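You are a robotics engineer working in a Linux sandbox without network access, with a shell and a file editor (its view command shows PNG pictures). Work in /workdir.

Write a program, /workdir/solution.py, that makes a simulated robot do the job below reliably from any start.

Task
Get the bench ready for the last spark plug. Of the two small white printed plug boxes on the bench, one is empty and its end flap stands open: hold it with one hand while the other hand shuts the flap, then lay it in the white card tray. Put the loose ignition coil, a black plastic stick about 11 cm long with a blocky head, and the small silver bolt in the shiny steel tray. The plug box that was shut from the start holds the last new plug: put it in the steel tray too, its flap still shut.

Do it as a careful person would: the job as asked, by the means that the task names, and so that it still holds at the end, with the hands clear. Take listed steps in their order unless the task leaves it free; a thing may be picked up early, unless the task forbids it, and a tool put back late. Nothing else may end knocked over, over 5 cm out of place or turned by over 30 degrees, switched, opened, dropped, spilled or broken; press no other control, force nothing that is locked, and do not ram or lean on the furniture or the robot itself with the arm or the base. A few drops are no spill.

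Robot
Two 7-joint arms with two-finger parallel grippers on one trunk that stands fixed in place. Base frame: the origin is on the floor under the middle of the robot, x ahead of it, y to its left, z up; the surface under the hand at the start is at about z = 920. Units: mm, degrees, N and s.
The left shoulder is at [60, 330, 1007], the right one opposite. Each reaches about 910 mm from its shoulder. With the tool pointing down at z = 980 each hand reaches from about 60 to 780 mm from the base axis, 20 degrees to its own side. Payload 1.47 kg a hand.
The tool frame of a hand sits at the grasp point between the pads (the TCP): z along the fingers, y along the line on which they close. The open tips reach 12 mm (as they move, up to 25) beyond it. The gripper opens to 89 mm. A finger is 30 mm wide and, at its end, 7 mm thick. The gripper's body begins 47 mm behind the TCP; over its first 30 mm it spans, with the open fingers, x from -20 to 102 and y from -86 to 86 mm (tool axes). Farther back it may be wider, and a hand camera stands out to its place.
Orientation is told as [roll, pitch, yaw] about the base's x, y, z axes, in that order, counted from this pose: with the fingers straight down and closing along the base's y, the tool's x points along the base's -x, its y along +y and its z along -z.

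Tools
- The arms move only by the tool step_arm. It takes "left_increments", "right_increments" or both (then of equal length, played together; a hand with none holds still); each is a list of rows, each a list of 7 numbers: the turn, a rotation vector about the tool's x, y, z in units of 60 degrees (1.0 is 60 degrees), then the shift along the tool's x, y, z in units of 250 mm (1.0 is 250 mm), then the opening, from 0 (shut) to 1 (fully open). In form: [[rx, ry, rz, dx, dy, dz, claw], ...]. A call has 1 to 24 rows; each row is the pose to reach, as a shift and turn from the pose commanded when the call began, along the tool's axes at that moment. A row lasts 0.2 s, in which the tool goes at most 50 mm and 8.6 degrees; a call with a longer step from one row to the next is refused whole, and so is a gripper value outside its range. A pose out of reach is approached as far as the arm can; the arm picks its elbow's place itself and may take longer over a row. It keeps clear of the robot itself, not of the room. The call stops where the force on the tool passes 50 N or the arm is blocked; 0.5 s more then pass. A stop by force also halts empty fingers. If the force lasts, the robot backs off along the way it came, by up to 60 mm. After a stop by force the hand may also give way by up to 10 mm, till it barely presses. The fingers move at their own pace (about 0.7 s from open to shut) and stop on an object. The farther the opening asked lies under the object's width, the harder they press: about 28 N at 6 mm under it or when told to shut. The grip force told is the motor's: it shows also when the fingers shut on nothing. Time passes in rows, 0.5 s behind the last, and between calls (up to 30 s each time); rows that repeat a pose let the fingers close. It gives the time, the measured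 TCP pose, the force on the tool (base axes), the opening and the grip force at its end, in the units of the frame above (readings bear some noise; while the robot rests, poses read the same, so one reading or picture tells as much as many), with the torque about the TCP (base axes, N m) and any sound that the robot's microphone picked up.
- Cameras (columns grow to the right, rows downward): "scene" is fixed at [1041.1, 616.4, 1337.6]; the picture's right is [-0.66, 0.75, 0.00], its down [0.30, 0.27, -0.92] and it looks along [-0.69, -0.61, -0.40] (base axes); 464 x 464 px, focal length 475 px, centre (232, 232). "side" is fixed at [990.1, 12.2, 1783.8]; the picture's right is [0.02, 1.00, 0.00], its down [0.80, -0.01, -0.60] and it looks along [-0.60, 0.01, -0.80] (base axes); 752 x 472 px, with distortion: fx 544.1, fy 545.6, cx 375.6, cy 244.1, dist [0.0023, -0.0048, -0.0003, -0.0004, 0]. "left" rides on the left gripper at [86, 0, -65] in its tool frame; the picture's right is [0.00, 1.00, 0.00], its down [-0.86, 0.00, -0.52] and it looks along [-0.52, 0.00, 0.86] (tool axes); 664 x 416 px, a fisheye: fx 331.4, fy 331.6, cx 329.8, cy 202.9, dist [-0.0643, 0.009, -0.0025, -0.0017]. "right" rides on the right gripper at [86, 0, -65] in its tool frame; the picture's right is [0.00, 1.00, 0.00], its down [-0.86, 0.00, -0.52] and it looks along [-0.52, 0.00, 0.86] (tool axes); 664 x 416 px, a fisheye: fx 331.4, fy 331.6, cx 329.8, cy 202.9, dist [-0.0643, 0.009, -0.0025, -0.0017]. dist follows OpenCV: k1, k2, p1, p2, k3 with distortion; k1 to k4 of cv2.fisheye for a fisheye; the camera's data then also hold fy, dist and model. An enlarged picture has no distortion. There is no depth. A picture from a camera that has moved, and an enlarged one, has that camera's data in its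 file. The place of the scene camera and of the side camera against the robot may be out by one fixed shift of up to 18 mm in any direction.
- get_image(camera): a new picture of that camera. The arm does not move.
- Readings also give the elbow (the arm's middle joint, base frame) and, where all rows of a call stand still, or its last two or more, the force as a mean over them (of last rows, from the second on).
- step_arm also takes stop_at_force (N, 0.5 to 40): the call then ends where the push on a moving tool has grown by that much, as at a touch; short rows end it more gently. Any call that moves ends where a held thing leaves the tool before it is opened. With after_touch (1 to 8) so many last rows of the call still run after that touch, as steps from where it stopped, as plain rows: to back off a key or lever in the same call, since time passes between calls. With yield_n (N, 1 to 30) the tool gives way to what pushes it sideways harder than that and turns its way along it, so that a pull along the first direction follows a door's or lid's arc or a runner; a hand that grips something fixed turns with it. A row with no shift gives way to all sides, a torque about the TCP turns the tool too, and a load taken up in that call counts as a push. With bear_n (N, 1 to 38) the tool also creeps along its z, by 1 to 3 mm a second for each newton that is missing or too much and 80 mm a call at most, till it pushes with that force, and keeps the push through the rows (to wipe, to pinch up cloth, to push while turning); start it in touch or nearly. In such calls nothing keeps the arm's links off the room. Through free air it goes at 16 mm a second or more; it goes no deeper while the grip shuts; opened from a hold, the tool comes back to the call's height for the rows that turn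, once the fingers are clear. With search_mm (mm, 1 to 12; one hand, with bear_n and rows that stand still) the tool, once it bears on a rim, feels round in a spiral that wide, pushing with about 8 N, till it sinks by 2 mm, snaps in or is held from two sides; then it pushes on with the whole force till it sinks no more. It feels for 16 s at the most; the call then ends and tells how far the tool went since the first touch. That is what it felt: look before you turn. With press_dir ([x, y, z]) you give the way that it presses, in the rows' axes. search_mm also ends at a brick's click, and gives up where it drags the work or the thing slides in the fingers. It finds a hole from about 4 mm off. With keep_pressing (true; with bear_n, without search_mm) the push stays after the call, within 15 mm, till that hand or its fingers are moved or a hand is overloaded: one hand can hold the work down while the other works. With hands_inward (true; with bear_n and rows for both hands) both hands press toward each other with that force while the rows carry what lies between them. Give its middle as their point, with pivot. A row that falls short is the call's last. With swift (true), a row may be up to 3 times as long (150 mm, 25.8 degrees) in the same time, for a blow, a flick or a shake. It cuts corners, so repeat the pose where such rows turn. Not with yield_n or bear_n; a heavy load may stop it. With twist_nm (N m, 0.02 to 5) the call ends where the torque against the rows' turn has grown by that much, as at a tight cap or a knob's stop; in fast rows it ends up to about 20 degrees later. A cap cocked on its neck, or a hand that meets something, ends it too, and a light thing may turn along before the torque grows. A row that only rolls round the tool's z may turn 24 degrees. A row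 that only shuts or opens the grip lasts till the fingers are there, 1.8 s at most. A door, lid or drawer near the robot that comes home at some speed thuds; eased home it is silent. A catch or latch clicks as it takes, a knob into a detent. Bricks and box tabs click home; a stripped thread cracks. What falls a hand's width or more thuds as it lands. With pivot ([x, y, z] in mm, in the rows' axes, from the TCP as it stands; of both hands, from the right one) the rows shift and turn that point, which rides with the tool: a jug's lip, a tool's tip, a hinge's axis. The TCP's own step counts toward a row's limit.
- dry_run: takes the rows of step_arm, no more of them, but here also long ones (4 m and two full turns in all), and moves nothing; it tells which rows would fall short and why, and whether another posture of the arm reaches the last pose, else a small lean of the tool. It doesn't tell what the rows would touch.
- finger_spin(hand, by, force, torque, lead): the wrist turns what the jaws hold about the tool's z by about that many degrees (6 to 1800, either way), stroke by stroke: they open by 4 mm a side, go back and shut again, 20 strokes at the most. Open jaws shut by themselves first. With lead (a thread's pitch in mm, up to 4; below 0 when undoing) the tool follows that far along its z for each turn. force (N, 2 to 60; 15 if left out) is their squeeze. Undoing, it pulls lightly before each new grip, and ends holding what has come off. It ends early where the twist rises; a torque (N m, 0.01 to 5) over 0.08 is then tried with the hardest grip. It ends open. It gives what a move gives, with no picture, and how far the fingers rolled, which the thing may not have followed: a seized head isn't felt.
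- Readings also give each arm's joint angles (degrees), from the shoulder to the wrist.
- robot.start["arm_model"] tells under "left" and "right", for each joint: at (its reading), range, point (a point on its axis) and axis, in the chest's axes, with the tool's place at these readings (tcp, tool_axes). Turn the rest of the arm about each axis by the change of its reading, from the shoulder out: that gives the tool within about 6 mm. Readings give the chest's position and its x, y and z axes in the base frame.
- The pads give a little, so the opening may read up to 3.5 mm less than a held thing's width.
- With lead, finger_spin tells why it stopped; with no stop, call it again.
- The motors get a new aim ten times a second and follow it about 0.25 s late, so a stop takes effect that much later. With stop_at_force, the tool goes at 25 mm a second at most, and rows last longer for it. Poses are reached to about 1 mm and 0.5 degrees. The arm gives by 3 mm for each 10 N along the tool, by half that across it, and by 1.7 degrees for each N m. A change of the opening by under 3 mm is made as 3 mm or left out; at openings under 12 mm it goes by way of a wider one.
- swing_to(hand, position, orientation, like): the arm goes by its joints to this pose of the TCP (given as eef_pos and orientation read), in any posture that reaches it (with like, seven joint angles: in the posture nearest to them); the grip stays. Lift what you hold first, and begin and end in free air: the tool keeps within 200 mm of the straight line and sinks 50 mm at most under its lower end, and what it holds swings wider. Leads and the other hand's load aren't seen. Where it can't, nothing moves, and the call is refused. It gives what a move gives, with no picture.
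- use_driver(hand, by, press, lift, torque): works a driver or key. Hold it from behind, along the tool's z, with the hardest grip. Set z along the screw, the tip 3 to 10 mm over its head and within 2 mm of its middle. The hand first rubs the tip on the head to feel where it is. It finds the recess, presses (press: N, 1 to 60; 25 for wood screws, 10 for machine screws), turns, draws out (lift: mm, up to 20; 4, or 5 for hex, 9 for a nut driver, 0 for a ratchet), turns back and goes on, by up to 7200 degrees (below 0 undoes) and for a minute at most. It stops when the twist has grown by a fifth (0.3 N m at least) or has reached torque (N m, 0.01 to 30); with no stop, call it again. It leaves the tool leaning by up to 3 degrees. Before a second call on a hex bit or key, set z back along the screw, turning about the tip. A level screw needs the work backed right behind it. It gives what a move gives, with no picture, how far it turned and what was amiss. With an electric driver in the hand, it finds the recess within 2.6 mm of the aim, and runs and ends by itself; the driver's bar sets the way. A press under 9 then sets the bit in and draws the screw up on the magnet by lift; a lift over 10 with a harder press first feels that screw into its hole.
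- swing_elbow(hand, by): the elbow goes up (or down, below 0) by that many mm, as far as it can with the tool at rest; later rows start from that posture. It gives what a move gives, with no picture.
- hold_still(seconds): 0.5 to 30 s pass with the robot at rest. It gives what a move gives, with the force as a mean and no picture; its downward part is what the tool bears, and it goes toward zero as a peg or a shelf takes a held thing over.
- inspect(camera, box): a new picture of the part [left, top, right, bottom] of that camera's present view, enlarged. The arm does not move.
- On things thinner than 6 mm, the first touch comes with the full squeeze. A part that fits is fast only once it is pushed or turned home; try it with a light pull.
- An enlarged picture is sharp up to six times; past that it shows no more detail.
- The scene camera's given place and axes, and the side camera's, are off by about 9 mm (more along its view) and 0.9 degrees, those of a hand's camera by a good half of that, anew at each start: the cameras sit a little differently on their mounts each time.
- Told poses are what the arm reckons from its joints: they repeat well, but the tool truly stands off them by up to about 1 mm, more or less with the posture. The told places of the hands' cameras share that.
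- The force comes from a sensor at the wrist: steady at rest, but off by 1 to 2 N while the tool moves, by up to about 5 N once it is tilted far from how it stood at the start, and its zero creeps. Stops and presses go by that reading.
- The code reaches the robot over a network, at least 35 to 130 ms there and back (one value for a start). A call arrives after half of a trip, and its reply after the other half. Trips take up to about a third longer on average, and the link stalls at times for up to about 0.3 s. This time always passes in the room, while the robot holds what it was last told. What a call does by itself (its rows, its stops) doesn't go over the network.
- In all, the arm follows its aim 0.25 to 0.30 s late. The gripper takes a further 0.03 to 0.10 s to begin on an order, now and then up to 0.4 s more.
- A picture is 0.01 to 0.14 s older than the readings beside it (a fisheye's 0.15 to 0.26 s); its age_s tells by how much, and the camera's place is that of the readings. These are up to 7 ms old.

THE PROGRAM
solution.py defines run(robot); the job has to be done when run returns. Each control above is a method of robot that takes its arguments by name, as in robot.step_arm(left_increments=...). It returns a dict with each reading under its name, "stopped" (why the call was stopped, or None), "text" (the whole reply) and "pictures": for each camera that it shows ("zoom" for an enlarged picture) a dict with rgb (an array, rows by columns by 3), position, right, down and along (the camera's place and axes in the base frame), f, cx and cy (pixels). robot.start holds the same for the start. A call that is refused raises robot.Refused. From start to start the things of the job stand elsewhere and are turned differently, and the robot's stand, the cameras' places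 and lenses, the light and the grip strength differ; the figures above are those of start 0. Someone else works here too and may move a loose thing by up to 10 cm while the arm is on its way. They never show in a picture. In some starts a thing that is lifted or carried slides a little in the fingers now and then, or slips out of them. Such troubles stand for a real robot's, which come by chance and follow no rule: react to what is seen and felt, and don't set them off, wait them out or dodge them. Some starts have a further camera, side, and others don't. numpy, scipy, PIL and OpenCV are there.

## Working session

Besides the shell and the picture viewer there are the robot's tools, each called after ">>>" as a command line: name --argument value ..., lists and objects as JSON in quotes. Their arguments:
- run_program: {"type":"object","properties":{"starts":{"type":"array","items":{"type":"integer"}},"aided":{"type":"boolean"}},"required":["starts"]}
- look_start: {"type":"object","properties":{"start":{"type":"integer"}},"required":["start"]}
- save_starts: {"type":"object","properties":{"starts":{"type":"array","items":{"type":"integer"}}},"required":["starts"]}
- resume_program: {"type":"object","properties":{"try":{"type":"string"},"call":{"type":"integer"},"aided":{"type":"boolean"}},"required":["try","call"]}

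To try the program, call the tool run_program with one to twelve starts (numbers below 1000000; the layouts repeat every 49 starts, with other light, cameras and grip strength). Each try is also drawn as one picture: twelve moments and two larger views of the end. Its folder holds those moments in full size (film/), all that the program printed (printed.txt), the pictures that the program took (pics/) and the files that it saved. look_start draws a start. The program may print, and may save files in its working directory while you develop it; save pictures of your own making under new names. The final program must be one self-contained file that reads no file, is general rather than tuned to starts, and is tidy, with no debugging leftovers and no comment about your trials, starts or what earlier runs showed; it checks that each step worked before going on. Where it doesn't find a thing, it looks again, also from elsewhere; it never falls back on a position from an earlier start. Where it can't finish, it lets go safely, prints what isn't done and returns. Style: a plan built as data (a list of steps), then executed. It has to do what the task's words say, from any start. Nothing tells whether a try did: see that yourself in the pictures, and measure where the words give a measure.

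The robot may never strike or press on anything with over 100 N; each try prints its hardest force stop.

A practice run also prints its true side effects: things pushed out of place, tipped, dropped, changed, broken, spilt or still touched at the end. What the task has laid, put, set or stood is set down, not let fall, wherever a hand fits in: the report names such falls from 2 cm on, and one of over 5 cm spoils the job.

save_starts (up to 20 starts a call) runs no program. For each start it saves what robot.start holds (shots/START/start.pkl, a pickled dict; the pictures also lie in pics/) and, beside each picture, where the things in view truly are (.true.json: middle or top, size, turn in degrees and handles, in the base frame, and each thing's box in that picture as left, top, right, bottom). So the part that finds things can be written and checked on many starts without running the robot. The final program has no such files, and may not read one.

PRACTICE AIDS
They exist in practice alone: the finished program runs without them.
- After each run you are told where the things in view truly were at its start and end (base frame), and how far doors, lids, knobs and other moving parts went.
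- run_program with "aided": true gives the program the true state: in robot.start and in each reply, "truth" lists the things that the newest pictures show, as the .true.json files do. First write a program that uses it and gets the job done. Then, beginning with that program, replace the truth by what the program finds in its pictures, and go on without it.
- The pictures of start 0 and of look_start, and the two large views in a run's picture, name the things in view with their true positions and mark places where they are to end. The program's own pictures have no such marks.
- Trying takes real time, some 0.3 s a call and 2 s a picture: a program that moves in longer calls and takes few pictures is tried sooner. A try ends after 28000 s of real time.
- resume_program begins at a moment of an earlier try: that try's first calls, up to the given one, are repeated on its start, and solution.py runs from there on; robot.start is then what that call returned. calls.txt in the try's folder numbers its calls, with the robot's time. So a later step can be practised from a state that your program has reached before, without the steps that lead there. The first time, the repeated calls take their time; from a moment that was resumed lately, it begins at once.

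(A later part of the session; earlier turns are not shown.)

```bash
cd /workdir && cat src/50_plan.py src/70_run.py dev/debug.py
```

```text
# ---------------------------------------------------------------- choosing grasps and places

TIP_CLEARANCE = 2.0
RELEASE_PLAY = 6.0
TALLEST = BENCH + 33
TRAY_FLOOR = 3.5


@dataclass(eq=False)
class Thing:
    """Something of the job, and what is known of it.

    It is `width` wide at its `holds` (places along it, the best first) and is gripped with the opening `squeeze`.
    In a tray, the point `anchor` on its axis is best put at `berth` (x, y and yaw), or at a mirror image of that.
    `detour` is the cost of laying it on the bench to take it anew. A tray's floor ends `wall` inside its outline.
    """
    name: str
    shapes: tuple
    width: float = 0.0
    squeeze: float = 0.0
    holds: tuple = ()
    anchor: float = 0.0
    berth: tuple = (0.0, 0.0, 0.0)
    detour: float = 13.0
    wall: float = 0.0
    shape: Shape = None
    pose: np.ndarray = None
    contents: list = field(default_factory=list)

    def depth(self, points):
        """How far inside its outline points of the base frame lie."""
        return self.shape.depth(placed(inverse(self.pose), points))

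    @property
    def body(self):
        return placed(self.pose, self.shape.body)

    def floor_room(self, points, but=None):
        """How far points lie from a tray's walls and from the things in it."""
        return np.min([self.depth(points) - self.wall]
                      + [-thing.depth(points) for thing in self.contents if thing is not but], 0)


@dataclass(eq=False)
class Grasp:
    """A way to take a thing. Lean stays in the hold; roll and skew only serve to get at the thing."""
    thing: Thing
    along: float
    flip: float
    lean: float
    roll: float
    skew: float
    play: float
    arm: Arm = None

    @property
    def opening(self):
        skew = np.radians(abs(self.skew))
        return round((self.thing.width + 30 * np.sin(skew)) / np.cos(skew) + self.play)

    def pose(self, gap):
        """The tool's pose at an opening: pointing at the hold, with the finger tips just clear of the ground."""
        axes = self.thing.pose[:3, :3] @ turn(Z, self.skew) @ turn(X, self.roll) @ facing(self.flip, self.lean)
        lowest = (hand_points(gap)[hand_points(gap)[:, 2] > 0] @ axes[2]).min()
        back = (TIP_CLEARANCE - self.thing.shape.rest - lowest) / axes[2, 2]
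        return frame(placed(self.thing.pose, self.along * X) + back * axes[:, 2], axes)

    def held(self):
        """The thing's pose in the tool frame, once the fingers have squared it up."""
        hold = placed(inverse(self.pose(self.thing.width)), placed(self.thing.pose, self.along * X))
        return frame(hold, facing(self.flip, self.lean).T) @ frame(-self.along * X)

    def hover(self):
        return self.arm.hover(self.pose(self.opening), self.opening)

    def awkwardness(self):
        return (1.5 * self.thing.holds.index(self.along) + 0.15 * abs(self.lean) + 0.3 * abs(self.roll)
                + 0.012 * self.roll ** 2 + 0.25 * abs(self.skew) + 0.6 * (16 - self.play))

    def crowding(self, room):
        """A cost for how near the hand comes to other things, to the bench and to wider parts of this thing."""
        thing = self.thing
        hand = placed(self.pose(self.opening), hand_points(self.opening))
        shut = placed(inverse(self.held()), hand_points(thing.width))
        if hand[:, 2].min() < BENCH or thing.shape.depth(shut[shut[:, 2] < thing.shape.top]).max() > 1.5:
            return np.inf
        body = placed(self.pose(thing.width) @ self.held(), thing.shape.body) if self.skew else hand[:0]
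        return 3.0 * max(6 - room.at(np.r_[hand[hand[:, 2] < TALLEST], body]).min(), 0)


def best_grasp(arms, thing, room, onward):
    """The grasp that costs least, together with what `onward` asks for going on from its hold."""
    options = [Grasp(thing, *choice) for choice in product(
        thing.holds, (0, 180), (0, 10, 20, 30, -10), (0, 8, -8, 16, -16, 24, -24), (0, 20, -20, 40, -40), (16, 9))]
    best, least, onward_costs = None, np.inf, {}
    for grasp in sorted(options, key=Grasp.awkwardness):
        if grasp.awkwardness() >= least:
            break
        crowding = None
        for arm in arms:
            grasp.arm = arm
            hover, hold = grasp.hover(), (arm, grasp.along, grasp.flip, grasp.lean)
            if arm.overreach(hover) > 0 or grasp.awkwardness() + onward_costs.get(hold, 0) >= least:
                continue
            if hold not in onward_costs:
                onward_costs[hold] = min(onward(arm, grasp.held()), thing.detour + 0.05 * abs(grasp.along))
            crowding = grasp.crowding(room) if crowding is None else crowding
            way = difference(arm.pose, hover)
            cost = grasp.awkwardness() + onward_costs[hold] + crowding + min(0.1 * way, 2) + 0.003 * way
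            if cost < least and (cost := cost + arm.strain(hover)) < least:
                best, least = copy(grasp), cost
    if best is None:
        raise Trouble(f"no hand can take the {thing.name} where it lies")
    return best


class Site:
    """The places at which a thing could be laid on a floor, each with a cost, and the room around them."""

    def __init__(self, thing, floor, room, spots, yaws, dislike, wanted):
        self.thing, self.floor, self.room, self.wanted = thing, floor, room, wanted
        self.choices = []
        for yaw in yaws:
            turned = lying(0, 0, thing.shape.rest, yaw)
            costs = dislike(spots, yaw) + self.crowding(spots, placed(turned, thing.shape.body[::2]))
            kept = np.argsort(costs)[:300]
            self.choices.append((turned, spots[kept], costs[kept]))
        self.least = min(costs[0] for _, _, costs in self.choices)

    @classmethod
    def in_tray(cls, thing, tray):
        """Things go to their berths, mirrored so as to match the first thing that was put in."""
        sheet = Sheet.around((0, 0), tray.shape.reach + 40, 1.5)
        points = sheet.points(0.0)
        room = Room(sheet, tray.floor_room(placed(tray.pose, points), thing))
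        mirrors = list(product((1, -1), (1, -1)))
        for first in tray.contents[:1]:
            mirrors = [np.sign(placed(inverse(tray.pose) @ first.pose, first.anchor * X)[:2] * first.berth[:2])]

        def dislike(spots, yaw):
            anchors = (spots + thing.anchor * turn(Z, yaw)[:, 0])[:, None, :2]
            return (0.5 * np.linalg.norm(anchors - np.multiply(mirrors, thing.berth[:2]), axis=-1).min(1)
                    + 5 * abs(np.sin(np.radians(yaw - thing.berth[2]))))

        spots = points.reshape(-1, 3)
        return cls(thing, shifted(tray.pose, TRAY_FLOOR * Z), room, spots[tray.shape.depth(spots) > 12],
                   range(0, 360, 90), dislike, 5.0)

    @classmethod
    def on_bench(cls, thing, room, giver, taker, shunned):
        """Free places that both arms reach with ease, near the giver's hand and with the thing's end to the taker."""
        spots = block((300, 650), (-500, 500), (0, 0), 12)
        for arm in (giver, taker):
            spots = spots[np.abs(np.linalg.norm((spots - arm.shoulder)[:, :2], axis=1) - 450) < 170]
        for pose in shunned:
            spots = spots[np.linalg.norm((spots - pose[:3, 3])[:, :2], axis=1) > 80]

        def dislike(spots, yaw):
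            return (0.01 * np.linalg.norm((spots - giver.pose[:3, 3])[:, :2], axis=1)
                    + 2 * (1 + taker.outward(spots) @ turn(Z, yaw)[:, 0]))

        return cls(thing, frame(BENCH * Z), room, spots, range(0, 360, 30), dislike, 22.0)

    def crowding(self, spots, points, allowance=0.0):
        shortfall = np.maximum(self.wanted - allowance - self.room.at(spots[:, None] + points).min(1), 0)
        return (5 * shortfall + 4 * shortfall ** 2) / self.wanted ** 1.5 * 2

    def best(self, arm, held):
        """The cost and the tool's pose of the best place for an arm that holds the thing this way."""
        gap, options = self.thing.width, []
        for turned, spots, costs in self.choices:
            hand = placed(turned @ inverse(held), hand_points(gap))
            low = hand[hand[:, 2] < max(TALLEST - BENCH, hand[:, 2].min() + 5)]
            costs = costs - self.least + self.crowding(spots, low, 2.0)
            options.append((costs.min(), self.floor @ shifted(turned, spots[costs.argmin()]) @ inverse(held)))
        best, least = None, np.inf
        for cost, pose in sorted(options, key=lambda option: option[0]):
            hover = arm.hover(pose, gap, placed(held, self.thing.shape.body))
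            cost += min(0.03 * angle_between(arm.pose, hover), 1.5) if arm.load else 0
            if cost < least and (cost := cost + 2 * arm.strain(hover)) < least:
                best, least = pose, cost
        return least, best


def flap_work_pose(arm, held):
    """Where an arm holds a box for the other hand to shut its flap: midway, with the flap end raised a little."""
    pose = lying(470, 35 * arm.side, 0, -90 * arm.side) @ frame(axes=turn(Y, -15)) @ inverse(held)
    lowest = placed(pose, np.r_[hand_points(BOX_WIDTH), placed(held, SHUT_BOX.body)])[:, 2].min()
    return shifted(pose, (CARRY_HEIGHT - lowest) * Z)


def frees_flap(held):
    """Whether a hold keeps the hand and its camera well away from a box's flap end."""
    hand = placed(inverse(held), hand_points(BOX_WIDTH))
    return held[0, 0] < 0 and (hand[:, 0] - 0.3 * hand[:, 2]).max() < 24


def finger_edge_at(point, yaw=0.0, lean=-30.0):
    """The pose, in a box's frame, that has the edge of the shut finger tips at a point."""
    return frame(point, facing(yaw, lean)) @ frame((15, 0, -tip_reach(0)))


def flap_watch_pose(holder):
    """Where the other hand's camera sees the flap end of a held box from the side."""
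    return holder.pose @ holder.held @ finger_edge_at(HINGE + (40, 20 * holder.side, 45), 60 * holder.side, -20)


# ---------------------------------------------------------------- the plan

@dataclass(frozen=True)
class Step:
    """A skill, the goal that it is to reach, and the things that both concern."""
    words: str
    skill: callable
    goal: callable
    names: tuple = ()

    def things(self, job):
        return [job.bench.things[name] for name in self.names]

    def is_done(self, job):
        return self.goal(job, *self.things(job))

    def attempt(self, job):
        try:
            job.recover(*self.things(job))
            if not self.is_done(job):
                self.skill(job, *self.things(job))
        except (Trouble, ValueError, LookupError, cv2.error) as trouble:
            print(f"Trying to {self.words}: {trouble}.")


PLAN = [
    Step("look over the bench", Job.survey, Job.has_surveyed),
    Step("shut the flap of the empty box", Job.shut_flap, Job.flap_is_shut, ("empty box", "card tray")),
    Step("lay the empty box in the card tray", Job.put, Job.lies_in, ("empty box", "card tray")),
    Step("put the coil in the steel tray", Job.put, Job.lies_in, ("coil", "steel tray")),
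    Step("put the bolt in the steel tray", Job.put, Job.lies_in, ("bolt", "steel tray")),
    Step("put the full box in the steel tray", Job.put, Job.lies_in, ("full box", "steel tray")),
    Step("look into the trays once more", Job.review, Job.has_reviewed, ("steel tray", "card tray")),
    Step("take the hands clear", Job.clear_hands, Job.hands_are_clear),
]
ATTEMPTS = 8


def run(robot):
    """Always works at the first step whose goal is not reached, so a step that comes undone is done again."""
    job, attempts = Job(robot), Counter()
    while step := next((step for step in PLAN if attempts[step] < ATTEMPTS and not step.is_done(job)), None):
        attempts[step] += 1
        step.attempt(job)
    undone = [step.words for step in PLAN if not step.is_done(job)]
    print("Not done: " + "; ".join(undone) + "." if undone else "The bench is ready.")


# ================================================================ DEV ONLY
import time as _time, pickle as _pickle, traceback as _tb
np.set_printoptions(precision=1, suppress=True, linewidth=200)
_LOG = open('log.txt', 'w'); _DATA = []; _S = {'truth': {}, 'clock': 0, 'job': None, 'n': 0}
def _log(*a): print(f"[{_S['n']:3d} {_S['clock']:5.1f}]", *a, file=_LOG, flush=True)
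_TN = {'empty box': 'number 1 plug box', 'full box': 'number 3 plug box', 'coil': 'ignition coil', 'bolt': 'coil bolt', 'card tray': 'white card tray', 'steel tray': 'steel parts tray'}
def _p(p): return 'None' if p is None else f"({p[0,3]:.1f},{p[1,3]:.1f},{p[2,3]:.1f} h{heading(p[:3,0]):.0f} pitch{np.degrees(np.arcsin(p[2,0])):.0f} roll{np.degrees(np.arcsin(p[2,1])):.0f})"
def _t(name):
    t = _S['truth'].get(_TN[name]); return '' if t is None else f"true {t['centre']} y{t['yaw']} t{t['tilt']}"
def _s(g): return f"M{g.merit:.2f}{'*' if g.sure else ' '} e{g.edges:.2f} m{g.marks:.2f} in{g.inner:.2f} ar{g.around:.2f} seen{g.seen:.2f} {_p(g.pose)}"
_call = Link.call
def _dcall(self, control, **k):
    try: r = _call(self, control, **k)
    except Trouble as e: _S['n'] += 1; _log('REFUSED', control, e); raise
    _S['clock'] = r.get('clock', _S['clock']); _S['n'] += 1
    for t in r.get('truth') or []:
        _S['truth'][t['name'] if 'flap' not in t['name'] else 'flap' + str(t['pivot'])] = t
    if control in ('step_arm', 'swing_to'):
        h = k.get('hand') or ('left' if 'left_increments' in k else 'right')
        if 'short' in r['text']: _log('TEXT', [l for l in r['text'].split('\n') if 'short' in l][0][:300])
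        _log('  ', control[:5], h[0], len(k.get(h + '_increments', [])), r[h + '_eef_pos'], 'q', np.round(r[h + '_joint angles']).astype(int).tolist(), 'gap', r[h + '_finger_gap'], r[h + '_grasp_force'], 'F', r[h + '_contact_force'], 'STOP ' + str(r['stopped'])[11:70] if r['stopped'] else '', r.get('heard') or '')
    return r
Link.call = _dcall
_view = Arm.view
def _dview(self):
    v = _view(self); d = dict(self.link.readings['pictures'][self.name]); d['rgb'] = cv2.imencode('.png', d['rgb'])[1]
    j = _S['job']
    d.update(hand=self.name, n=_S['n'], tool=self.pose, gap=v.gap, truth=dict(_S['truth']), err=self.mount_error, load=self.load and self.load.name, held=self.held, tag=_S.get('step'),
             known={n: (t.pose, t.shapes.index(t.shape) if t.shape in t.shapes else 0, t.shape is OPEN_BOX) for n, t in j.bench.things.items()} if j else {})
    _DATA.append(d); return v
Arm.view = _dview
def _wrap(cls, name, after=None, before=None):
    f = getattr(cls, name) if cls else globals()[name]
    def g(*a, **k):
        if before: before(*a, **k)
        t = _time.process_time(); r = f(*a, **k)
        if after: after(r, _time.process_time() - t, *a, **k)
        return r
    setattr(cls, name, g) if cls else globals().__setitem__(name, g)
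def _held(r, dt, j, arm, view, margin):
    t = _S['truth'].get(_TN[arm.load.name]); p = arm.pose @ _sp['held']
    g = fit(arm.load.shape, [view], p, (14, 8, 15), HELD_FREEDOMS, on_wood=False)
    _log('held', arm.load.name, f'nominal {judge(arm.load.shape, [view], p, False).match:.2f}', _p(p), f'fit {g.match:.2f}', _s(g), 'TAKEN' if _sp['held'] is not arm.held else '', _t(arm.load.name))
_sp = {'s': []}
_wrap(Job, 'measure_hold', _held, lambda j, arm, *a: _sp.update(held=arm.held))
_wrap(None, 'search', lambda r, dt, *a, **k: _sp['s'].append([round(float(g.merit), 2) for g in r]))
_wrap(Bench, 'note', before=lambda b, t, g: _sp.update(g=_s(g)))
def _clear(*a): _sp.update(s=[], g='NOT SEEN')
_wrap(Bench, 'identify', lambda r, dt, j, t: _log('identify', t.name, _sp['g'], _t(t.name), _sp['s'], f'{dt:.1f}s'), _clear)
_wrap(Bench, 'spot', lambda r, dt, j, t, v: _log('spot', t.name, _sp['g'], _t(t.name), _sp['s'], [c.name for c in t.contents] or '', f'{dt:.1f}s'), _clear)
_wrap(None, 'best_grasp', lambda g, dt, arms, t, room, on: _log('grasp', t.name, g.arm.name, 'along', g.along, 'flip', g.flip, 'lean', g.lean, 'roll', g.roll, 'skew', g.skew, 'open', g.opening, f'crowd {g.crowding(room):.1f} onward {on(g.arm, g.held()):.1f} {dt:.1f}s'))
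_wrap(Job, 'set_down', before=lambda j, arm, pose, *a: _log('set_down', arm.load.name, 'tool', _p(pose), 'thing', _p(pose @ arm.held)))
_wrap(Job, 'put_aside', before=lambda j, arm, *a: _log('ASIDE', arm.load.name))
_wrap(None, 'flap_evidence', lambda r, dt, *a: _log(f'flap {r:.2f}', [(t['now'], t['pivot']) for k, t in _S['truth'].items() if 'flap' in k][-2:]))
_wrap(None, 'calibrate', lambda r, dt, *a: _log('mount', r[:3, 3], rotvec(r[:3, :3]), f'{dt:.1f}s'))
def _before_step(step, job): _S['job'] = job; _S['step'] = step.words; _log('=====', step.words)
_wrap(Step, 'attempt', before=_before_step)
_print = print
def print(*a, **k):
    if 'file' not in k:
        _log('PRINT', *a)
        import sys
        if sys.exc_info()[0] not in (None, Trouble): _log(_tb.format_exc())
    _print(*a, **k)
_run = run
def run(robot):
    try: _run(robot)
    except Exception: _log(_tb.format_exc()); raise
    finally: _pickle.dump(_DATA, open('views.pkl', 'wb'))
```

```bash
cd /workdir && cat src/60_job.py
```

```text
# ---------------------------------------------------------------- what is known of the bench

SURVEY = [((540, 300), 90, 0), ((400, 220), 0, 28), ((660, 220), 0, 30), ((520, 170), -100, 0)]
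WANDER = 130.0


class Bench:
    """The things of the job, where they lie, and the views that show the room between them."""

    def __init__(self, arms):
        self.arms = arms
        self.things = {thing.name: thing for thing in (
            Thing("steel tray", (STEEL_TRAY,), wall=3.5),
            Thing("card tray", (CARD_TRAY,), wall=2.0),
            Thing("empty box", (OPEN_BOX,), BOX_WIDTH, 20, (-28, -35, -20, -8, 5, 20)),
            Thing("full box", (SHUT_BOX,), BOX_WIDTH, 19, (0, 10, -10, 20, -20, 30, -30), 0, (15, 21, 0)),
            Thing("coil", COILS, 21, 14, (3, 10, 18, 28), -30, (-42, -23, 0)),
            Thing("bolt", (BOLT,), 12, 0, (-4, -12, 2), 0, (-48, 29, 90)))}
        self.survey_views, self.later_views, self.outline = [], [], None
        self.disproved = []

    def lying_things(self):
        loads = [arm.load for arm in self.arms]
        return [thing for thing in self.things.values() if thing.pose is not None and thing not in loads]

    def trays_near(self, thing, pose, distance=0.0):
        return [tray for tray in self.lying_things()
                if tray.wall and not thing.wall and tray.depth(pose[:3, 3]) > -distance]

    def may_lie(self, thing, pose, tray=None):
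        """Whether a place is on the bench, within reach and not that of another thing, but for a tray."""
        point = pose[:3, 3]
        return (cv2.pointPolygonTest(self.outline, WORK_AREA.cells(point).tolist(), True) > 5
                and min(np.linalg.norm(arm.shoulder - point) for arm in self.arms) < 920
                and (tray is None or tray.depth(point) > -10)
                and all(other.depth(point) < -3 for other in self.lying_things()
                        if other not in (thing, tray, *thing.contents)))

    def take_survey(self, views):
        self.survey_views, self.later_views, self.outline = views, [], bench_outline(views)
        for thing in self.things.values():
            if thing.pose is None:
                self.identify(thing)

    def identify(self, thing):
        """Picks a thing out in the survey; the two boxes are told apart by the flap."""
        def allowed(pose):
            return self.may_lie(thing, pose) and all(apart(pose, p) > 15 for t, p in self.disproved if t is thing)

        is_box = thing.shapes[0] in (SHUT_BOX, OPEN_BOX)
        sightings = search((SHUT_BOX, OPEN_BOX) if is_box else thing.shapes, self.survey_views, WORK_AREA, 5, allowed)
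        for sighting in sorted(sightings, key=lambda s: 0.0002 * np.linalg.norm(s.pose[:2, 3]) - s.merit):
            if is_box:
                views = best_views(self.survey_views, sighting.pose[:3, 3])
                sighting.shape = OPEN_BOX if flap_evidence(views, sighting.pose, [FLAP_OPEN]) > 0.5 else SHUT_BOX
            if sighting.sure and sighting.shape in thing.shapes:
                return self.note(thing, sighting)

    def spot(self, thing, view):
        """Finds a thing in a view: where it was, else on the wood or in a tray near there. Tells whether it did."""
        in_tray = bool(self.trays_near(thing, thing.pose))
        expected = levelled(thing.pose, BENCH + TRAY_FLOOR * in_tray + thing.shape.rest)
        still = fit(thing.shape, [view], expected, (6, 6, 7), on_wood=not in_tray)
        sheet = Sheet.around(expected[:3, 3], WANDER + thing.shape.reach, 2.0 if thing.shape.reach > 30 else 1.2)
        sightings = search(thing.shapes, [view], sheet, 2, lambda pose: self.may_lie(thing, pose))
        if in_tray or not any(sighting.sure for sighting in sightings + [still]):
            for tray in self.trays_near(thing, expected, 60):
                sightings += search(thing.shapes, [view], Sheet.around(tray.pose[:3, 3], 130, 1.5), 3,
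                                    lambda pose: self.may_lie(thing, pose, tray), BENCH + TRAY_FLOOR)
        scores = [(s.match - 0.0005 * apart(s.pose, expected), s) for s in sightings if s.sure]
        if still.seen > 0.3 and (still.sure or still.match > (0.35 if in_tray else 0.6)):
            scores.append((still.match + (0.12 if in_tray else 0.03), still))
        if scores:
            self.note(thing, max(scores, key=lambda score: score[0])[1])
        return bool(scores)

    def note(self, thing, sighting):
        """Takes a sighting for a thing's place. A tray takes its contents along; a thing may be in a tray."""
        pose = sighting.pose
        if thing.wall and thing.pose is not None:
            pose = pose @ lying(0, 0, 0, 180 * (angle_between(pose, thing.pose) > 90))
            for content in thing.contents:
                content.pose = pose @ inverse(thing.pose) @ content.pose
        thing.shape, thing.pose = sighting.shape, pose
        self.unlist(thing)
        for tray in self.trays_near(thing, pose):
            if tray.depth(thing.body).min() > -3:
                tray.contents.append(thing)

    def unlist(self, thing):
        for tray in self.things.values():
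            tray.contents = [content for content in tray.contents if content is not thing]

    def forget(self, thing):
        self.disproved = self.disproved[-3:] + [(thing, thing.pose)] * (not thing.wall)
        self.unlist(thing)
        thing.pose, thing.contents = None, []

    def room(self, sheet, thing):
        """The free room on the bench and in the trays, but for one thing."""
        views = self.survey_views + self.later_views[-2:]
        if thing in self.lying_things():
            views = [view.without(thing.body, 6.0) for view in views]
        room, points = Room.seen(views, sheet), sheet.points(BENCH)
        for other in self.lying_things():
            near = np.linalg.norm(points - other.pose[:3, 3], axis=-1) < other.shape.reach + 40
            if other is not thing and near.any():
                depth = other.depth(points[near])
                within = other.floor_room(points[near], thing) if other in self.trays_near(thing, thing.pose) else -depth
                room.distances[near] = np.where(depth > 0, within, np.minimum(room.distances[near], -depth))
        return room


# ---------------------------------------------------------------- the skills

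class Job:
    """The skills that the plan calls on, and the goals that they reach."""

    def __init__(self, robot):
        self.link = Link(robot)
        self.right, self.left = self.arms = [Arm(self.link, name) for name in HANDS]
        self.bench = Bench(self.arms)
        self.first_views = {arm: [arm.view()] for arm in self.arms}
        self.surveys, self.reviewed = 0, False

    def other(self, arm):
        return self.left if arm is self.right else self.right

    def nearest_arm(self, thing):
        return min(self.arms, key=lambda arm: np.linalg.norm(arm.shoulder - thing.pose[:3, 3]))

    def holder(self, thing):
        return next((arm for arm in self.arms if arm.load is thing), None)

    # ------------------------------------------------------------ looking

    def visit(self, arm, pose):
        """Takes an empty hand, wide open, to a pose in free air, with the other arm out of its way."""
        self.other(arm).park()
        arm.rise()
        arm.set_gap(FULL_GAP)
        arm.swing(pose)

    def survey(self):
        """Looks over the whole bench with both hands, each time from other places, and finds what is missing."""
        self.recover()
        views, offset = [], 30 * np.array([np.sin(2 * self.surveys), np.sin(3 * self.surveys)])
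        self.surveys += 1
        for arm in (self.left, self.right):
            own = []
            for place, yaw, lean in SURVEY:
                pose = frame((*(place + offset) * (1, arm.side), BENCH + 300), facing(yaw * arm.side, lean))
                if arm.posture(pose) is not None:
                    self.visit(arm, pose)
                    own.append(arm.look())
            if arm in self.first_views:
                arm.mount_error = calibrate(own + self.first_views.pop(arm), arm.mount_error)
            views += own
        self.bench.take_survey(views)

    def know(self, *things):
        for thing in things:
            if thing.pose is None:
                self.survey()
            if thing.pose is None:
                raise Trouble(f"the {thing.name} is not to be seen on the bench")

    def look(self, arm):
        """A new view of the bench. What the hand holds is measured in it, and then left out."""
        view = arm.look()
        if arm.load:
            self.measure_hold(arm, view, 0.2)
            return view.without(placed(arm.pose, arm.load_points()), 5.0)
        if arm.pose[2, 3] > LOOKOUT_HEIGHT - 20:
            self.bench.later_views = self.bench.later_views[-1:] + [view]
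        return view

    def measure_hold(self, arm, view, margin):
        """Corrects the pose of a load between the fingers, if a view shows by a clear margin that it has slid."""
        shape, pose = arm.load.shape, arm.pose @ arm.held
        sighting = fit(shape, [view], pose, (14, 8, 15), HELD_FREEDOMS, on_wood=False)
        if shape in (SHUT_BOX, OPEN_BOX) and sighting.sure and sighting.match > judge(shape, [view], pose, False).match + margin:
            arm.held = inverse(arm.pose) @ sighting.pose

    def sight(self, arm, thing):
        """Makes sure of where a thing is, looking from higher up and from other sides if need be."""
        point = thing.pose[:3, 3]
        for height, yaw in ((None, 0), (220, 0), (260, 70), (260, -70)):
            if height:
                pose = arm.lookout(point, facing(heading(arm.outward(point)) + yaw), BENCH + height)
                arm.carry(pose) if arm.load else self.visit(arm, pose)
            view = self.look(arm)
            for tray in self.bench.trays_near(thing, thing.pose):
                self.bench.spot(tray, view)
            if self.bench.spot(thing, view):
                return view
        self.bench.forget(thing)
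        raise Trouble(f"the {thing.name} is no longer where it was")

    def confirm(self, arm, thing):
        """Takes a last look at a thing before the hand goes down."""
        before = thing.pose
        self.sight(arm, thing)
        if difference(before, thing.pose) > 20:
            raise Trouble(f"the {thing.name} is no longer where it was")

    def follow_up(self, arm):
        """Raises an empty hand, and sees where what it last held has come to lie."""
        thing, arm.released = arm.released, None
        arm.rise()
        if thing:
            arm.set_gap(FULL_GAP)
            self.sight(arm, thing)

    # ------------------------------------------------------------ taking and laying

    def approach(self, thing, onward):
        """Chooses a grasp, and brings its hand to where it looks down on the thing."""
        grasp = best_grasp(self.arms, thing, self.bench.room(Sheet.around(thing.pose[:3, 3], 150, 1.5), thing), onward)
        arm = grasp.arm
        lookout = arm.lookout(placed(thing.pose, grasp.along * X), grasp.hover()[:3, :3])
        if difference(arm.pose, lookout) > 40 or arm.asked < FULL_GAP:
            self.visit(arm, lookout)
        return grasp

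    def take(self, thing, onward):
        """Picks a thing up, looking at it anew on the way, with the hold that serves best for what follows."""
        self.sight(self.approach(thing, onward).arm, thing)
        grasp = self.approach(thing, onward)
        grasp.arm.glide(grasp.hover(), grasp.opening)
        self.confirm(grasp.arm, thing)
        grasp.arm.set_gap(grasp.opening)
        self.grip(grasp)
        return grasp.arm

    def grip(self, grasp):
        arm, thing, hover, low = grasp.arm, grasp.thing, grasp.hover(), grasp.pose(grasp.opening)
        if difference(arm.pose, hover) > 6:
            arm.carry(hover)
        touched = arm.play(line(arm.pose, hover, 4) + line(hover, low, 4.5), feel=7)
        if touched and arm.pose[2, 3] > low[2, 3] + 3:
            raise Trouble(f"the fingers met something above the {thing.name}")
        raised = (arm.pose[2, 3] - low[2, 3] + 1.5) * Z * touched
        gaps = np.arange(thing.width + 2, grasp.opening - 2, 4)[::-1].tolist()
        arm.play([shifted(grasp.pose(gap), raised) for gap in gaps], gaps)
        arm.set_gap(thing.squeeze)
        self.bench.unlist(thing)
        self.reviewed = False
        arm.load, arm.held = thing, grasp.held()
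        arm.check_load()
        if arm.read("finger_gap") > thing.width + 8:
            arm.let_go()
            arm.set_gap(grasp.opening)
            raise Trouble(f"the fingers hold something wider than the {thing.name}")
        arm.glide(arm.above(arm.pose), stride=12)

    def set_down(self, arm, pose, leeway=16.0):
        """Lowers the load till it touches, at most the leeway too high; lets it go and sees where it lies."""
        thing, hover, near, beyond = arm.load, arm.above(pose), shifted(pose, 8 * Z), shifted(pose, -9 * Z)
        if difference(arm.pose, hover) > 3:
            arm.carry(hover)
        touched = arm.play(line(arm.pose, near, 3.5) + line(near, beyond, 1.4), feel=4)
        if arm.pose[2, 3] > pose[2, 3] + leeway:
            arm.glide(hover, stride=12)
            raise Trouble(f"the {thing.name} met something on its way down")
        rest = shifted(arm.pose, 0.5 * Z * touched)
        arm.let_go()
        arm.play([rest] * 3, thing.width + RELEASE_PLAY)
        arm.glide(hover, stride=10)
        self.follow_up(arm)

    def put_aside(self, arm, taker):
        """Lays the load on a free part of the bench, from where an arm can take it anew; failing that, straight down."""
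        thing, shunned = arm.load, []
        thing.detour *= 3
        self.other(arm).park()
        for _ in range(3):
            cost, pose = Site.on_bench(thing, self.bench.room(WORK_AREA, thing), arm, taker, shunned).best(arm, arm.held)
            if cost == np.inf:
                break
            shunned.append(pose @ arm.held)
            try:
                return self.set_down(arm, pose)
            except Trouble:
                if not arm.load:
                    raise
        lowest = placed(arm.pose, arm.load_points())[:, 2].min()
        self.set_down(arm, shifted(arm.pose, (BENCH - lowest) * Z), np.inf)

    def recover(self, *kept):
        """Lays down what the hands should not hold, and brings empty hands up into free air."""
        for arm in self.arms:
            if not arm.load:
                self.follow_up(arm)
        for arm in self.arms:
            if arm.load and arm.load not in kept:
                self.put_aside(arm, arm)

    # ------------------------------------------------------------ the steps of the plan

    def put(self, thing, tray):
        """Puts a thing in a tray, or on the bench nearer to it if no one hold reaches both."""
        self.know(thing, tray)
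        site = Site.in_tray(thing, tray)
        arm = self.holder(thing) or self.take(thing, lambda arm, held: site.best(arm, held)[0])
        cost, pose = Site.in_tray(thing, tray).best(arm, arm.held)
        if cost > thing.detour + 3:
            return self.put_aside(arm, self.nearest_arm(tray))
        self.other(arm).park()
        place = inverse(tray.pose) @ pose @ arm.held
        arm.carry(arm.above(pose))
        self.confirm(arm, tray)
        self.set_down(arm, tray.pose @ place @ inverse(arm.held))

    def shut_flap(self, box, tray):
        """One hand holds the box by its far end while the other folds the flap down and presses it home."""
        def onward(arm, held):
            return arm.strain(flap_work_pose(arm, held)) + site.best(arm, held)[0] if frees_flap(held) else np.inf

        self.know(box, tray)
        site = Site.in_tray(box, tray)
        holder = self.holder(box) or self.take(box, onward)
        pusher, work = self.other(holder), flap_work_pose(holder, holder.held)
        if not frees_flap(holder.held) or holder.posture(work) is None:
            return self.put_aside(holder, holder)
        pusher.park()
        holder.carry(work)
        pusher.set_gap(0)
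        pusher.swing(flap_watch_pose(holder))
        self.measure_hold(holder, self.watch(holder, pusher), 0.0)
        clicks = self.link.clicks
        self.fold(holder, pusher)
        evidence = flap_evidence([self.watch(holder, pusher)], holder.pose @ holder.held, range(30, 171, 10))
        pusher.park()
        if evidence > (0.65 if self.link.clicks > clicks else 0.4):
            raise Trouble("the flap still stands open")
        box.shapes, box.shape = (SHUT_BOX,), SHUT_BOX

    def watch(self, holder, pusher):
        """The pusher's view of the held box, without the hand that holds it."""
        view = pusher.look()
        holder.check_load()
        for spans in jaw_blocks(BOX_WIDTH):
            view = view.without(placed(holder.pose, block(*spans, 15)), 1.0)
        return view

    def fold(self, holder, pusher):
        """Sweeps the shut finger tips round the hinge, presses the flap home and backs off."""
        box, watch_pose = holder.pose @ holder.held, pusher.pose
        arc = [box @ finger_edge_at(on_flap(angle, 17)) for angle in range(170, 19, -15)]
        ready = box @ finger_edge_at(HINGE + (15, 0, 40))
        pusher.glide(ready)
        holder.check_load()
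        try:
            if not pusher.play(line(pusher.pose, arc[0], 5) + arc[1:], feel=8):
                pusher.play(line(pusher.pose, box @ finger_edge_at(HINGE - (6, 0, 17)), 1.2), feel=5)
        finally:
            back = shifted(pusher.pose, 25 * box[:3, 0])
            clear = box @ finger_edge_at(HINGE + (45, 0, 45))
            pusher.play(line(pusher.pose, back, 10) + line(back, clear) + line(clear, watch_pose))

    def review(self, *trays):
        """Looks into the trays once more; what has got out of one is noted where it lies."""
        self.know(*trays)
        for tray in trays:
            arm = self.nearest_arm(tray)
            self.visit(arm, arm.lookout(tray.pose[:3, 3], facing(heading(arm.outward(tray.pose[:3, 3])) + 90 * arm.side)))
            view = self.sight(arm, tray)
            for thing in list(tray.contents):
                self.bench.spot(thing, view)
        self.reviewed = True

    def clear_hands(self):
        for arm in self.arms:
            arm.park()

    # ------------------------------------------------------------ their goals

    def has_surveyed(self):
        return self.bench.outline is not None

    def flap_is_shut(self, box, _tray):
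        return box.shape is SHUT_BOX

    def lies_in(self, thing, tray):
        return thing in tray.contents

    def has_reviewed(self, *_trays):
        return self.reviewed

    def hands_are_clear(self):
        return all(not arm.load and difference(arm.pose, arm.rest) < 12 for arm in self.arms)
```

```bash
cd /workdir && cat dev/L dev/vw.py; ls runs | tail -8; dev/L 015_start8 0 400 | cut -c1-220
```

```text
#!/bin/bash
# dev/L run from to [all]
f=$(ls -d /workdir/runs/$1)/log.txt
awk -v a=${2:-0} -v b=${3:-9999} '{s=$0; sub(/^\[ */,"",s); n=s+0; if (n>=a && n<=b) print}' $f | if [ -n "$4" ]; then cat; else grep -v '^\[[ 0-9.]*\]    '; fi | sed 's/ pitch-\?0 roll-\?0//g; s/\.0\([],]\)/\1/g' | cut -c1-230
"""helpers to load the views of a run"""
import pickle, glob, sys, cv2, numpy as np
src = ''.join(open(f).read() for f in sorted(glob.glob('/workdir/src/*.py')))
import types
S = types.ModuleType('S'); sys.modules['S'] = S
exec(compile(src, 'src', 'exec'), S.__dict__)
np.set_printoptions(precision=2, suppress=True, linewidth=200)
def load(run):
    D = pickle.load(open(glob.glob(f'/workdir/runs/{run}/views.pkl')[0], 'rb'))
    last = {}
    for d in D: last[d['hand']] = d['err']
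    for d in D: d['err'] = last[d['hand']]
    return D
def view(d):
    p = dict(d); p['rgb'] = cv2.imdecode(d['rgb'], 1)
    return S.View(p, d['tool'], d['gap'], d['err'])
def at(D, n): return [d for d in D if d['n'] == n][-1]
def bgr(v, mask=False):
    im = np.ascontiguousarray(v.rgb[..., ::-1]).astype(np.uint8)
    if mask:
        cs = cv2.findContours((v.clear > .5).astype(np.uint8), cv2.RETR_LIST, cv2.CHAIN_APPROX_NONE)[0]
        cv2.drawContours(im, cs, -1, (255, 0, 255), 1)
    return im
def dots(im, v, pts, c=(0, 0, 255), r=1):
    for u in v.pixels(pts): cv2.circle(im, (int(round(u[0])), int(round(u[1]))), r, c, -1) if r else im.__setitem__((int(np.clip(u[1],0,im.shape[0]-1)), int(np.clip(u[0],0,im.shape[1]-1))), c)
def mont(ims, cols, out, scale=1):
    h = max(i.shape[0] for i in ims); w = max(i.shape[1] for i in ims)
    ims = [cv2.copyMakeBorder(i if i.ndim == 3 else cv2.cvtColor(i, cv2.COLOR_GRAY2BGR), 0, h - i.shape[0], 0, w - i.shape[1], 0) for i in ims]
    while len(ims) % cols: ims.append(np.zeros_like(ims[0]))
    m = np.vstack([np.hstack(ims[k:k + cols]) for k in range(0, len(ims), cols)])
    cv2.imwrite(out, cv2.resize(m, None, fx=scale, fy=scale, interpolation=cv2.INTER_AREA if scale < 1 else cv2.INTER_CUBIC))
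def label(im, t): cv2.putText(im, str(t), (4, 16), 0, .55, (0, 255, 255), 2); return im
if __name__ == '__main__':
    ims = []
    for a in sys.argv[2:]:
        run, ns = a.split(':'); D = load(run)
        for n in ns.split(','): ims.append(label(bgr(view(at(D, int(n))), True), f'{run}:{n}'))
    mont(ims, int(sys.argv[1]), '/tmp/m.png')
014_start11
014_start22
014_start32
014_start4
014_start46
014_start8
015_start22
015_start8
[  0   0] ===== look over the bench
[ 13  20.4] mount [ 7.7  1.1 -6.1] [0.4 0.3 0.6] 1.9s
[ 26  38.4] mount [ 4.6 -0.8  1.3] [-0.1 -0.7 -0.4] 1.8s
[ 26  38.4] identify steel tray M0.73* e0.76 m0.00 in1.00 ar0.13 seen1.00 (384.3,277.4,920.0 h79) true [383, 278, 932] y-100.0 t0 [[0.73, 0.47]] 1.4s
[ 26  38.4] identify card tray M0.59* e0.59 m0.00 in1.00 ar0.00 seen0.91 (410.7,-27.6,920.0 h26) true [410, -28, 935] y26.0 t0 [[0.59, 0.06, 0, -0.08]] 1.4s
[ 26  38.4] flap 0.78 [(130, [535, -339, 945]), (0, [700, -201, 945])]
[ 26  38.4] identify empty box M0.79* e0.67 m0.74 in0.91 ar0.02 seen0.96 (485.5,-338,932.5 h-1) true [485, -338, 932] y-1.0 t0 [[0.79, 0.69, 0.39, 0.11, 0.07]] 4.1s
[ 26  38.4] flap 0.12 [(130, [535, -339, 945]), (0, [700, -201, 945])]
[ 26  38.4] identify full box M0.69* e0.61 m0.58 in0.96 ar0.11 seen1.00 (700.2,-149.9,932.5 h-90) true [700, -150, 932] y-90.0 t0 [[0.69, 0.39, 0.11, 0.07, -0.13]] 3.9s
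[ 26  38.4] identify coil M0.83* e0.74 m0.54 in0.91 ar0.00 seen0.98 (748.1,338.5,932.0 h100) true [757, 339, 932] y-82.0 t89 [[0.83, 0.45, 0.25, 0.22, 0.19]] 3.6s
[ 26  38.4] identify bolt M0.63* e0.64 m0.00 in0.97 ar0.00 seen1.00 (355.6,154.2,924.5 h33) true [355, 154, 925] y-90.0 t81 [[0.63, 0.49, 0.32, 0.25, 0.05]] 1.5s
[ 26  38.4] ===== shut the flap of the empty box
[ 26  38.4] grasp empty box right along -28 flip 180 lean 0 roll 0 skew -20 open 54 crowd 0.0 onward 0.7 0.6s
[ 29  60.8] spot empty box M0.84* e0.65 m0.93 in0.91 ar0.00 seen1.00 (485.5,-337.8,932.5 h-1) true [485, -338, 932] y-1.0 t0 [[0.84, -0.04]]  0.5s
[ 29  60.8] grasp empty box right along -28 flip 180 lean 0 roll 0 skew 20 open 54 crowd 0.0 onward 0.7 0.6s
[ 33  71.4] spot empty box M0.82* e0.69 m0.90 in0.90 ar0.12 seen0.99 (485.1,-337.6,932.5 h-1) true [485, -338, 932] y-1.0 t0 [[0.82, 0.31]]  0.5s
[ 42  88.1] held empty box nominal 0.74 (470.8,-35.2,989.6 h90 pitch15 roll-0) fit 0.85 M0.76* e0.74 m0.42 in0.84 ar0.00 seen0.41 (470.7,-33.1,990.8 h90 pitch14 roll-0) TAKEN true [470, -32, 990] y90.0 t15
[ 48 102.8] flap 0.59 [(16.5, [470, 13, 1015]), (-0, [471, 11, 1014])]
[ 49 105.2] ===== lay the empty box in the card tray
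[ 52 110.8] held empty box nominal 0.43 (411.6,-27.5,977.5 h-154) fit 0.60 M0.30  e0.53 m0.27 in0.41 ar0.00 seen0.28 (408.7,-28.9,972.6 h-154 pitch-2 roll0)  true [411, -28, 977] y-154.0 t1
[ 52 110.8] spot card tray M0.42* e0.62 m0.00 in0.72 ar0.18 seen0.58 (408.6,-29.8,920.0 h26) true [410, -28, 935] y26.0 t0 [[0.19, 0.19]]  0.2s
[ 52 110.8] set_down empty box tool (436.2,-16.5,949.2 h26 pitch-1 roll-0) thing (408.6,-29.8,936.0 h-154)
[ 60 123.2] spot card tray M0.57* e0.64 m0.00 in0.99 ar0.23 seen1.00 (410.3,-28.2,920.0 h25) true [410, -28, 935] y26.0 t0 [[0.1]]  0.2s
[ 60 123.2] spot empty box M0.87* e0.70 m0.89 in0.88 ar0.00 seen1.00 (407.9,-30.1,936.0 h-154) true [408, -30, 936] y-154.0 t0 [[-0.38], [0.87, 0.26, 0.17]]  0.8s
[ 60 123.2] ===== put the coil in the steel tray
[ 60 123.2] grasp coil left along 3 flip 180 lean 0 roll -8 skew 0 open 37 crowd 0.0 onward 0.9 0.3s
[ 65 132.4] spot coil M0.87* e0.73 m0.69 in0.96 ar0.01 seen1.00 (747.2,339.3,932.0 h99) true [757, 339, 932] y-82.0 t89 [[0.87, 0.23]]  0.5s
[ 65 132.4] grasp coil left along 3 flip 180 lean 0 roll -8 skew 0 open 37 crowd 0.0 onward 0.9 0.2s
[ 68 135.9] spot coil M0.87* e0.69 m0.77 in0.97 ar0.00 seen1.00 (747.4,340.2,932.0 h100) true [757, 339, 932] y-82.0 t89 [[0.88, 0.49]]  0.5s
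[ 75 147.6] held coil nominal 0.74 (360.2,270.6,976.6 h79) fit 0.81 M0.79* e0.61 m0.78 in0.96 ar0.00 seen0.56 (360,269.5,978.4 h79 pitch5 roll0)  true [369, 267, 974] y173.0 t89
[ 75 147.6] spot steel tray M0.68* e0.84 m0.00 in0.76 ar0.19 seen0.58 (382.7,277.7,920.0 h79) true [383, 278, 932] y-100.0 t0 [[]]  0.2s
[ 75 147.6] set_down coil tool (358.9,273.2,952.8 h-101) thing (358.4,270.2,935.5 h79)
[ 82 158] spot steel tray M0.79* e0.82 m0.00 in1.00 ar0.10 seen1.00 (382.6,277.9,920.0 h79) true [383, 278, 932] y-100.0 t0 [[0.79, 0.15]]  0.3s
[ 82 158] spot coil M0.75* e0.62 m0.57 in0.97 ar0.00 seen1.00 (357.5,272.2,935.5 h75) true [368, 266, 936] y-101.0 t89 [[], [0.73, 0.51, 0.28]]  0.8s
[ 82 158] ===== put the bolt in the steel tray
[ 82 158] grasp bolt left along -4 flip 0 lean 0 roll 0 skew 0 open 28 crowd 0.0 onward 0.6 0.2s
[ 85 164.6] spot bolt M0.73* e0.73 m0.00 in1.00 ar0.00 seen1.00 (355.4,153,924.5 h33) true [355, 154, 925] y-90.0 t81 [[0.73, -0.45]]  0.4s
[ 85 164.6] grasp bolt left along -4 flip 0 lean 0 roll 0 skew 0 open 28 crowd 0.0 onward 0.6 0.3s
[ 88 167.9] spot bolt M0.74* e0.81 m0.00 in0.86 ar0.00 seen1.00 (354.5,152.3,924.5 h32) true [355, 154, 925] y-90.0 t81 [[0.74]]  0.4s
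[ 95 178.1] held bolt nominal 0.45 (402.3,227.1,969.4 h-10) fit 0.70 M0.70* e0.70 m0.00 in0.99 ar0.00 seen0.53 (399.3,227.6,962.4 h-10 pitch-11 roll-0)  true [404, 227, 970] y-118.0 t81
[ 95 178.1] spot steel tray M0.81* e0.83 m0.00 in1.00 ar0.08 seen0.59 (383.2,277.3,920.0 h79) true [383, 278, 932] y-100.0 t0 [[0.81]] ['coil'] 0.2s
[ 95 178.1] set_down bolt tool (398.8,227.1,950.4 h-11) thing (402.7,226.4,928.0 h-11)
[102 189.7] spot steel tray M0.82* e0.82 m0.00 in1.00 ar0.00 seen1.00 (383.2,277.5,920.0 h79) true [383, 278, 932] y-100.0 t0 [[0.82]] ['coil'] 0.3s
[102 189.7] spot bolt M0.74* e0.74 m0.00 in1.00 ar0.00 seen1.00 (396.9,203.4,928.0 h-6) true [405, 225, 929] y-130.0 t81 [[0.06, -0.15], [0.74, 0.71, 0.69]]  0.5s
[102 189.7] ===== put the full box in the steel tray
[102 189.7] grasp full box right along -10 flip 180 lean 20 roll 0 skew 0 open 41 crowd 0.4 onward 0.2 0.6s
[106 197.8] spot full box M0.70* e0.66 m0.40 in0.96 ar0.09 seen1.00 (700.4,-151,932.5 h-90) true [700, -150, 932] y-90.0 t0 [[0.7, -0.11]]  0.4s
[106 197.8] grasp full box right along 0 flip 180 lean 10 roll 0 skew 0 open 41 crowd 0.0 onward 0.3 0.1s
[109 200.9] spot full box M0.91* e0.82 m0.77 in0.79 ar0.00 seen1.00 (700.9,-150.8,932.5 h-90) true [700, -150, 932] y-90.0 t0 [[0.91, -0.03]]  0.4s
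[116 213.5] held full box nominal 1.01 (405.3,281.2,976.0 h-100) fit 1.03 M0.71* e0.80 m0.90 in0.36 ar0.00 seen0.50 (405.2,280.9,974.3 h-100 pitch2 roll0)  true [405, 282, 976] y-100.0 t1
[116 213.5] spot steel tray M0.77* e0.81 m0.00 in0.99 ar0.20 seen0.54 (383.2,275.2,920.0 h80) true [383, 278, 932] y-100.0 t0 [[0.78]] ['coil', 'bolt'] 0.2s
[116 213.5] set_down full box tool (406,283.3,952.6 h80 pitch10 roll0) thing (406.5,286.2,936.0 h-100)
[124 225.8] spot steel tray M0.75* e0.77 m0.00 in1.00 ar0.07 seen1.00 (383.8,277.3,920.0 h79) true [383, 278, 932] y-101.0 t0 [[0.75]] ['coil', 'bolt'] 0.2s
[124 225.8] spot full box M0.60* e0.54 m0.40 in0.90 ar0.00 seen1.00 (393.4,328.8,936.0 h-9) true [407, 287, 936] y-100.0 t0 [[], [0.6, 0.53, 0.46]]  0.7s
[124 225.8] ===== look into the trays once more
[128 233] spot steel tray M0.79* e0.82 m0.00 in0.99 ar0.13 seen1.00 (383.7,277.8,920.0 h79) true [383, 278, 932] y-101.0 t0 [[0.79]] ['coil', 'bolt', 'full box'] 0.3s
[128 233] spot coil M0.79* e0.72 m0.27 in1.00 ar0.00 seen1.00 (359.9,267.7,935.5 h80) true [368, 266, 936] y-101.0 t89 [[0.18], [0.79, 0.67, 0.34]]  0.9s
[128 233] spot bolt M0.72* e0.72 m0.00 in1.00 ar0.00 seen1.00 (323.4,246.2,928.0 h74) true [405, 225, 929] y-130.0 t81 [[-0.16], [0.73, 0.72, 0.71]]  0.5s
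[128 233] spot full box M0.54* e0.61 m0.10 in0.80 ar0.00 seen1.00 (393.4,331.8,936.0 h-12) true [407, 287, 936] y-100.0 t0 [[], [0.62, 0.55, 0.55]]  0.7s
[132 241.8] spot card tray M0.59* e0.61 m0.00 in1.00 ar0.06 seen1.00 (409.9,-27.9,920.0 h26) true [410, -28, 935] y26.0 t0 [[0.59]] ['empty box'] 0.2s
[132 241.8] spot empty box M0.80* e0.63 m0.79 in0.95 ar0.00 seen1.00 (407.2,-29.7,936.0 h-155) true [408, -30, 936] y-154.0 t0 [[-0.3, -0.54], [0.8, 0.37, 0.3]]  0.8s
[132 241.8] ===== put the bolt in the steel tray
[132 241.8] grasp bolt left along -4 flip 0 lean 10 roll -24 skew 0 open 28 crowd 16.7 onward 2.4 2.3s
[136 252.3] spot steel tray M0.75* e0.79 m0.00 in0.98 ar0.16 seen0.75 (383.4,277.5,920.0 h79) true [383, 278, 932] y-101.0 t0 [[0.75]] ['coil', 'full box'] 0.2s
[136 252.3] spot bolt M0.79* e0.79 m0.00 in1.00 ar0.00 seen1.00 (341.1,220.8,928.0 h-24) true [405, 225, 929] y-130.0 t81 [[], [0.79, 0.7, 0.63]]  0.5s
[136 252.3] grasp bolt left along -12 flip 0 lean 0 roll 8 skew 20 open 40 crowd 37.6 onward 2.5 2.2s
[140 260.7] spot steel tray M0.79* e0.82 m0.00 in0.98 ar0.12 seen0.96 (382.7,276.9,920.0 h79) true [383, 278, 932] y-101.0 t0 [[0.79]] ['coil', 'full box', 'bolt'] 0.2s
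[140 260.7] spot bolt M0.73* e0.73 m0.00 in0.99 ar0.00 seen1.00 (335.7,215.1,928.0 h-21) true [405, 225, 929] y-130.0 t81 [[-0.19, -0.65], [0.72, 0.7, 0.42]]  0.6s
[142 264.7] PRINT Trying to put the bolt in the steel tray: the fingers met something above the bolt.
[142 264.7] ===== take the hands clear
[144 268.2] PRINT The bench is ready.
```

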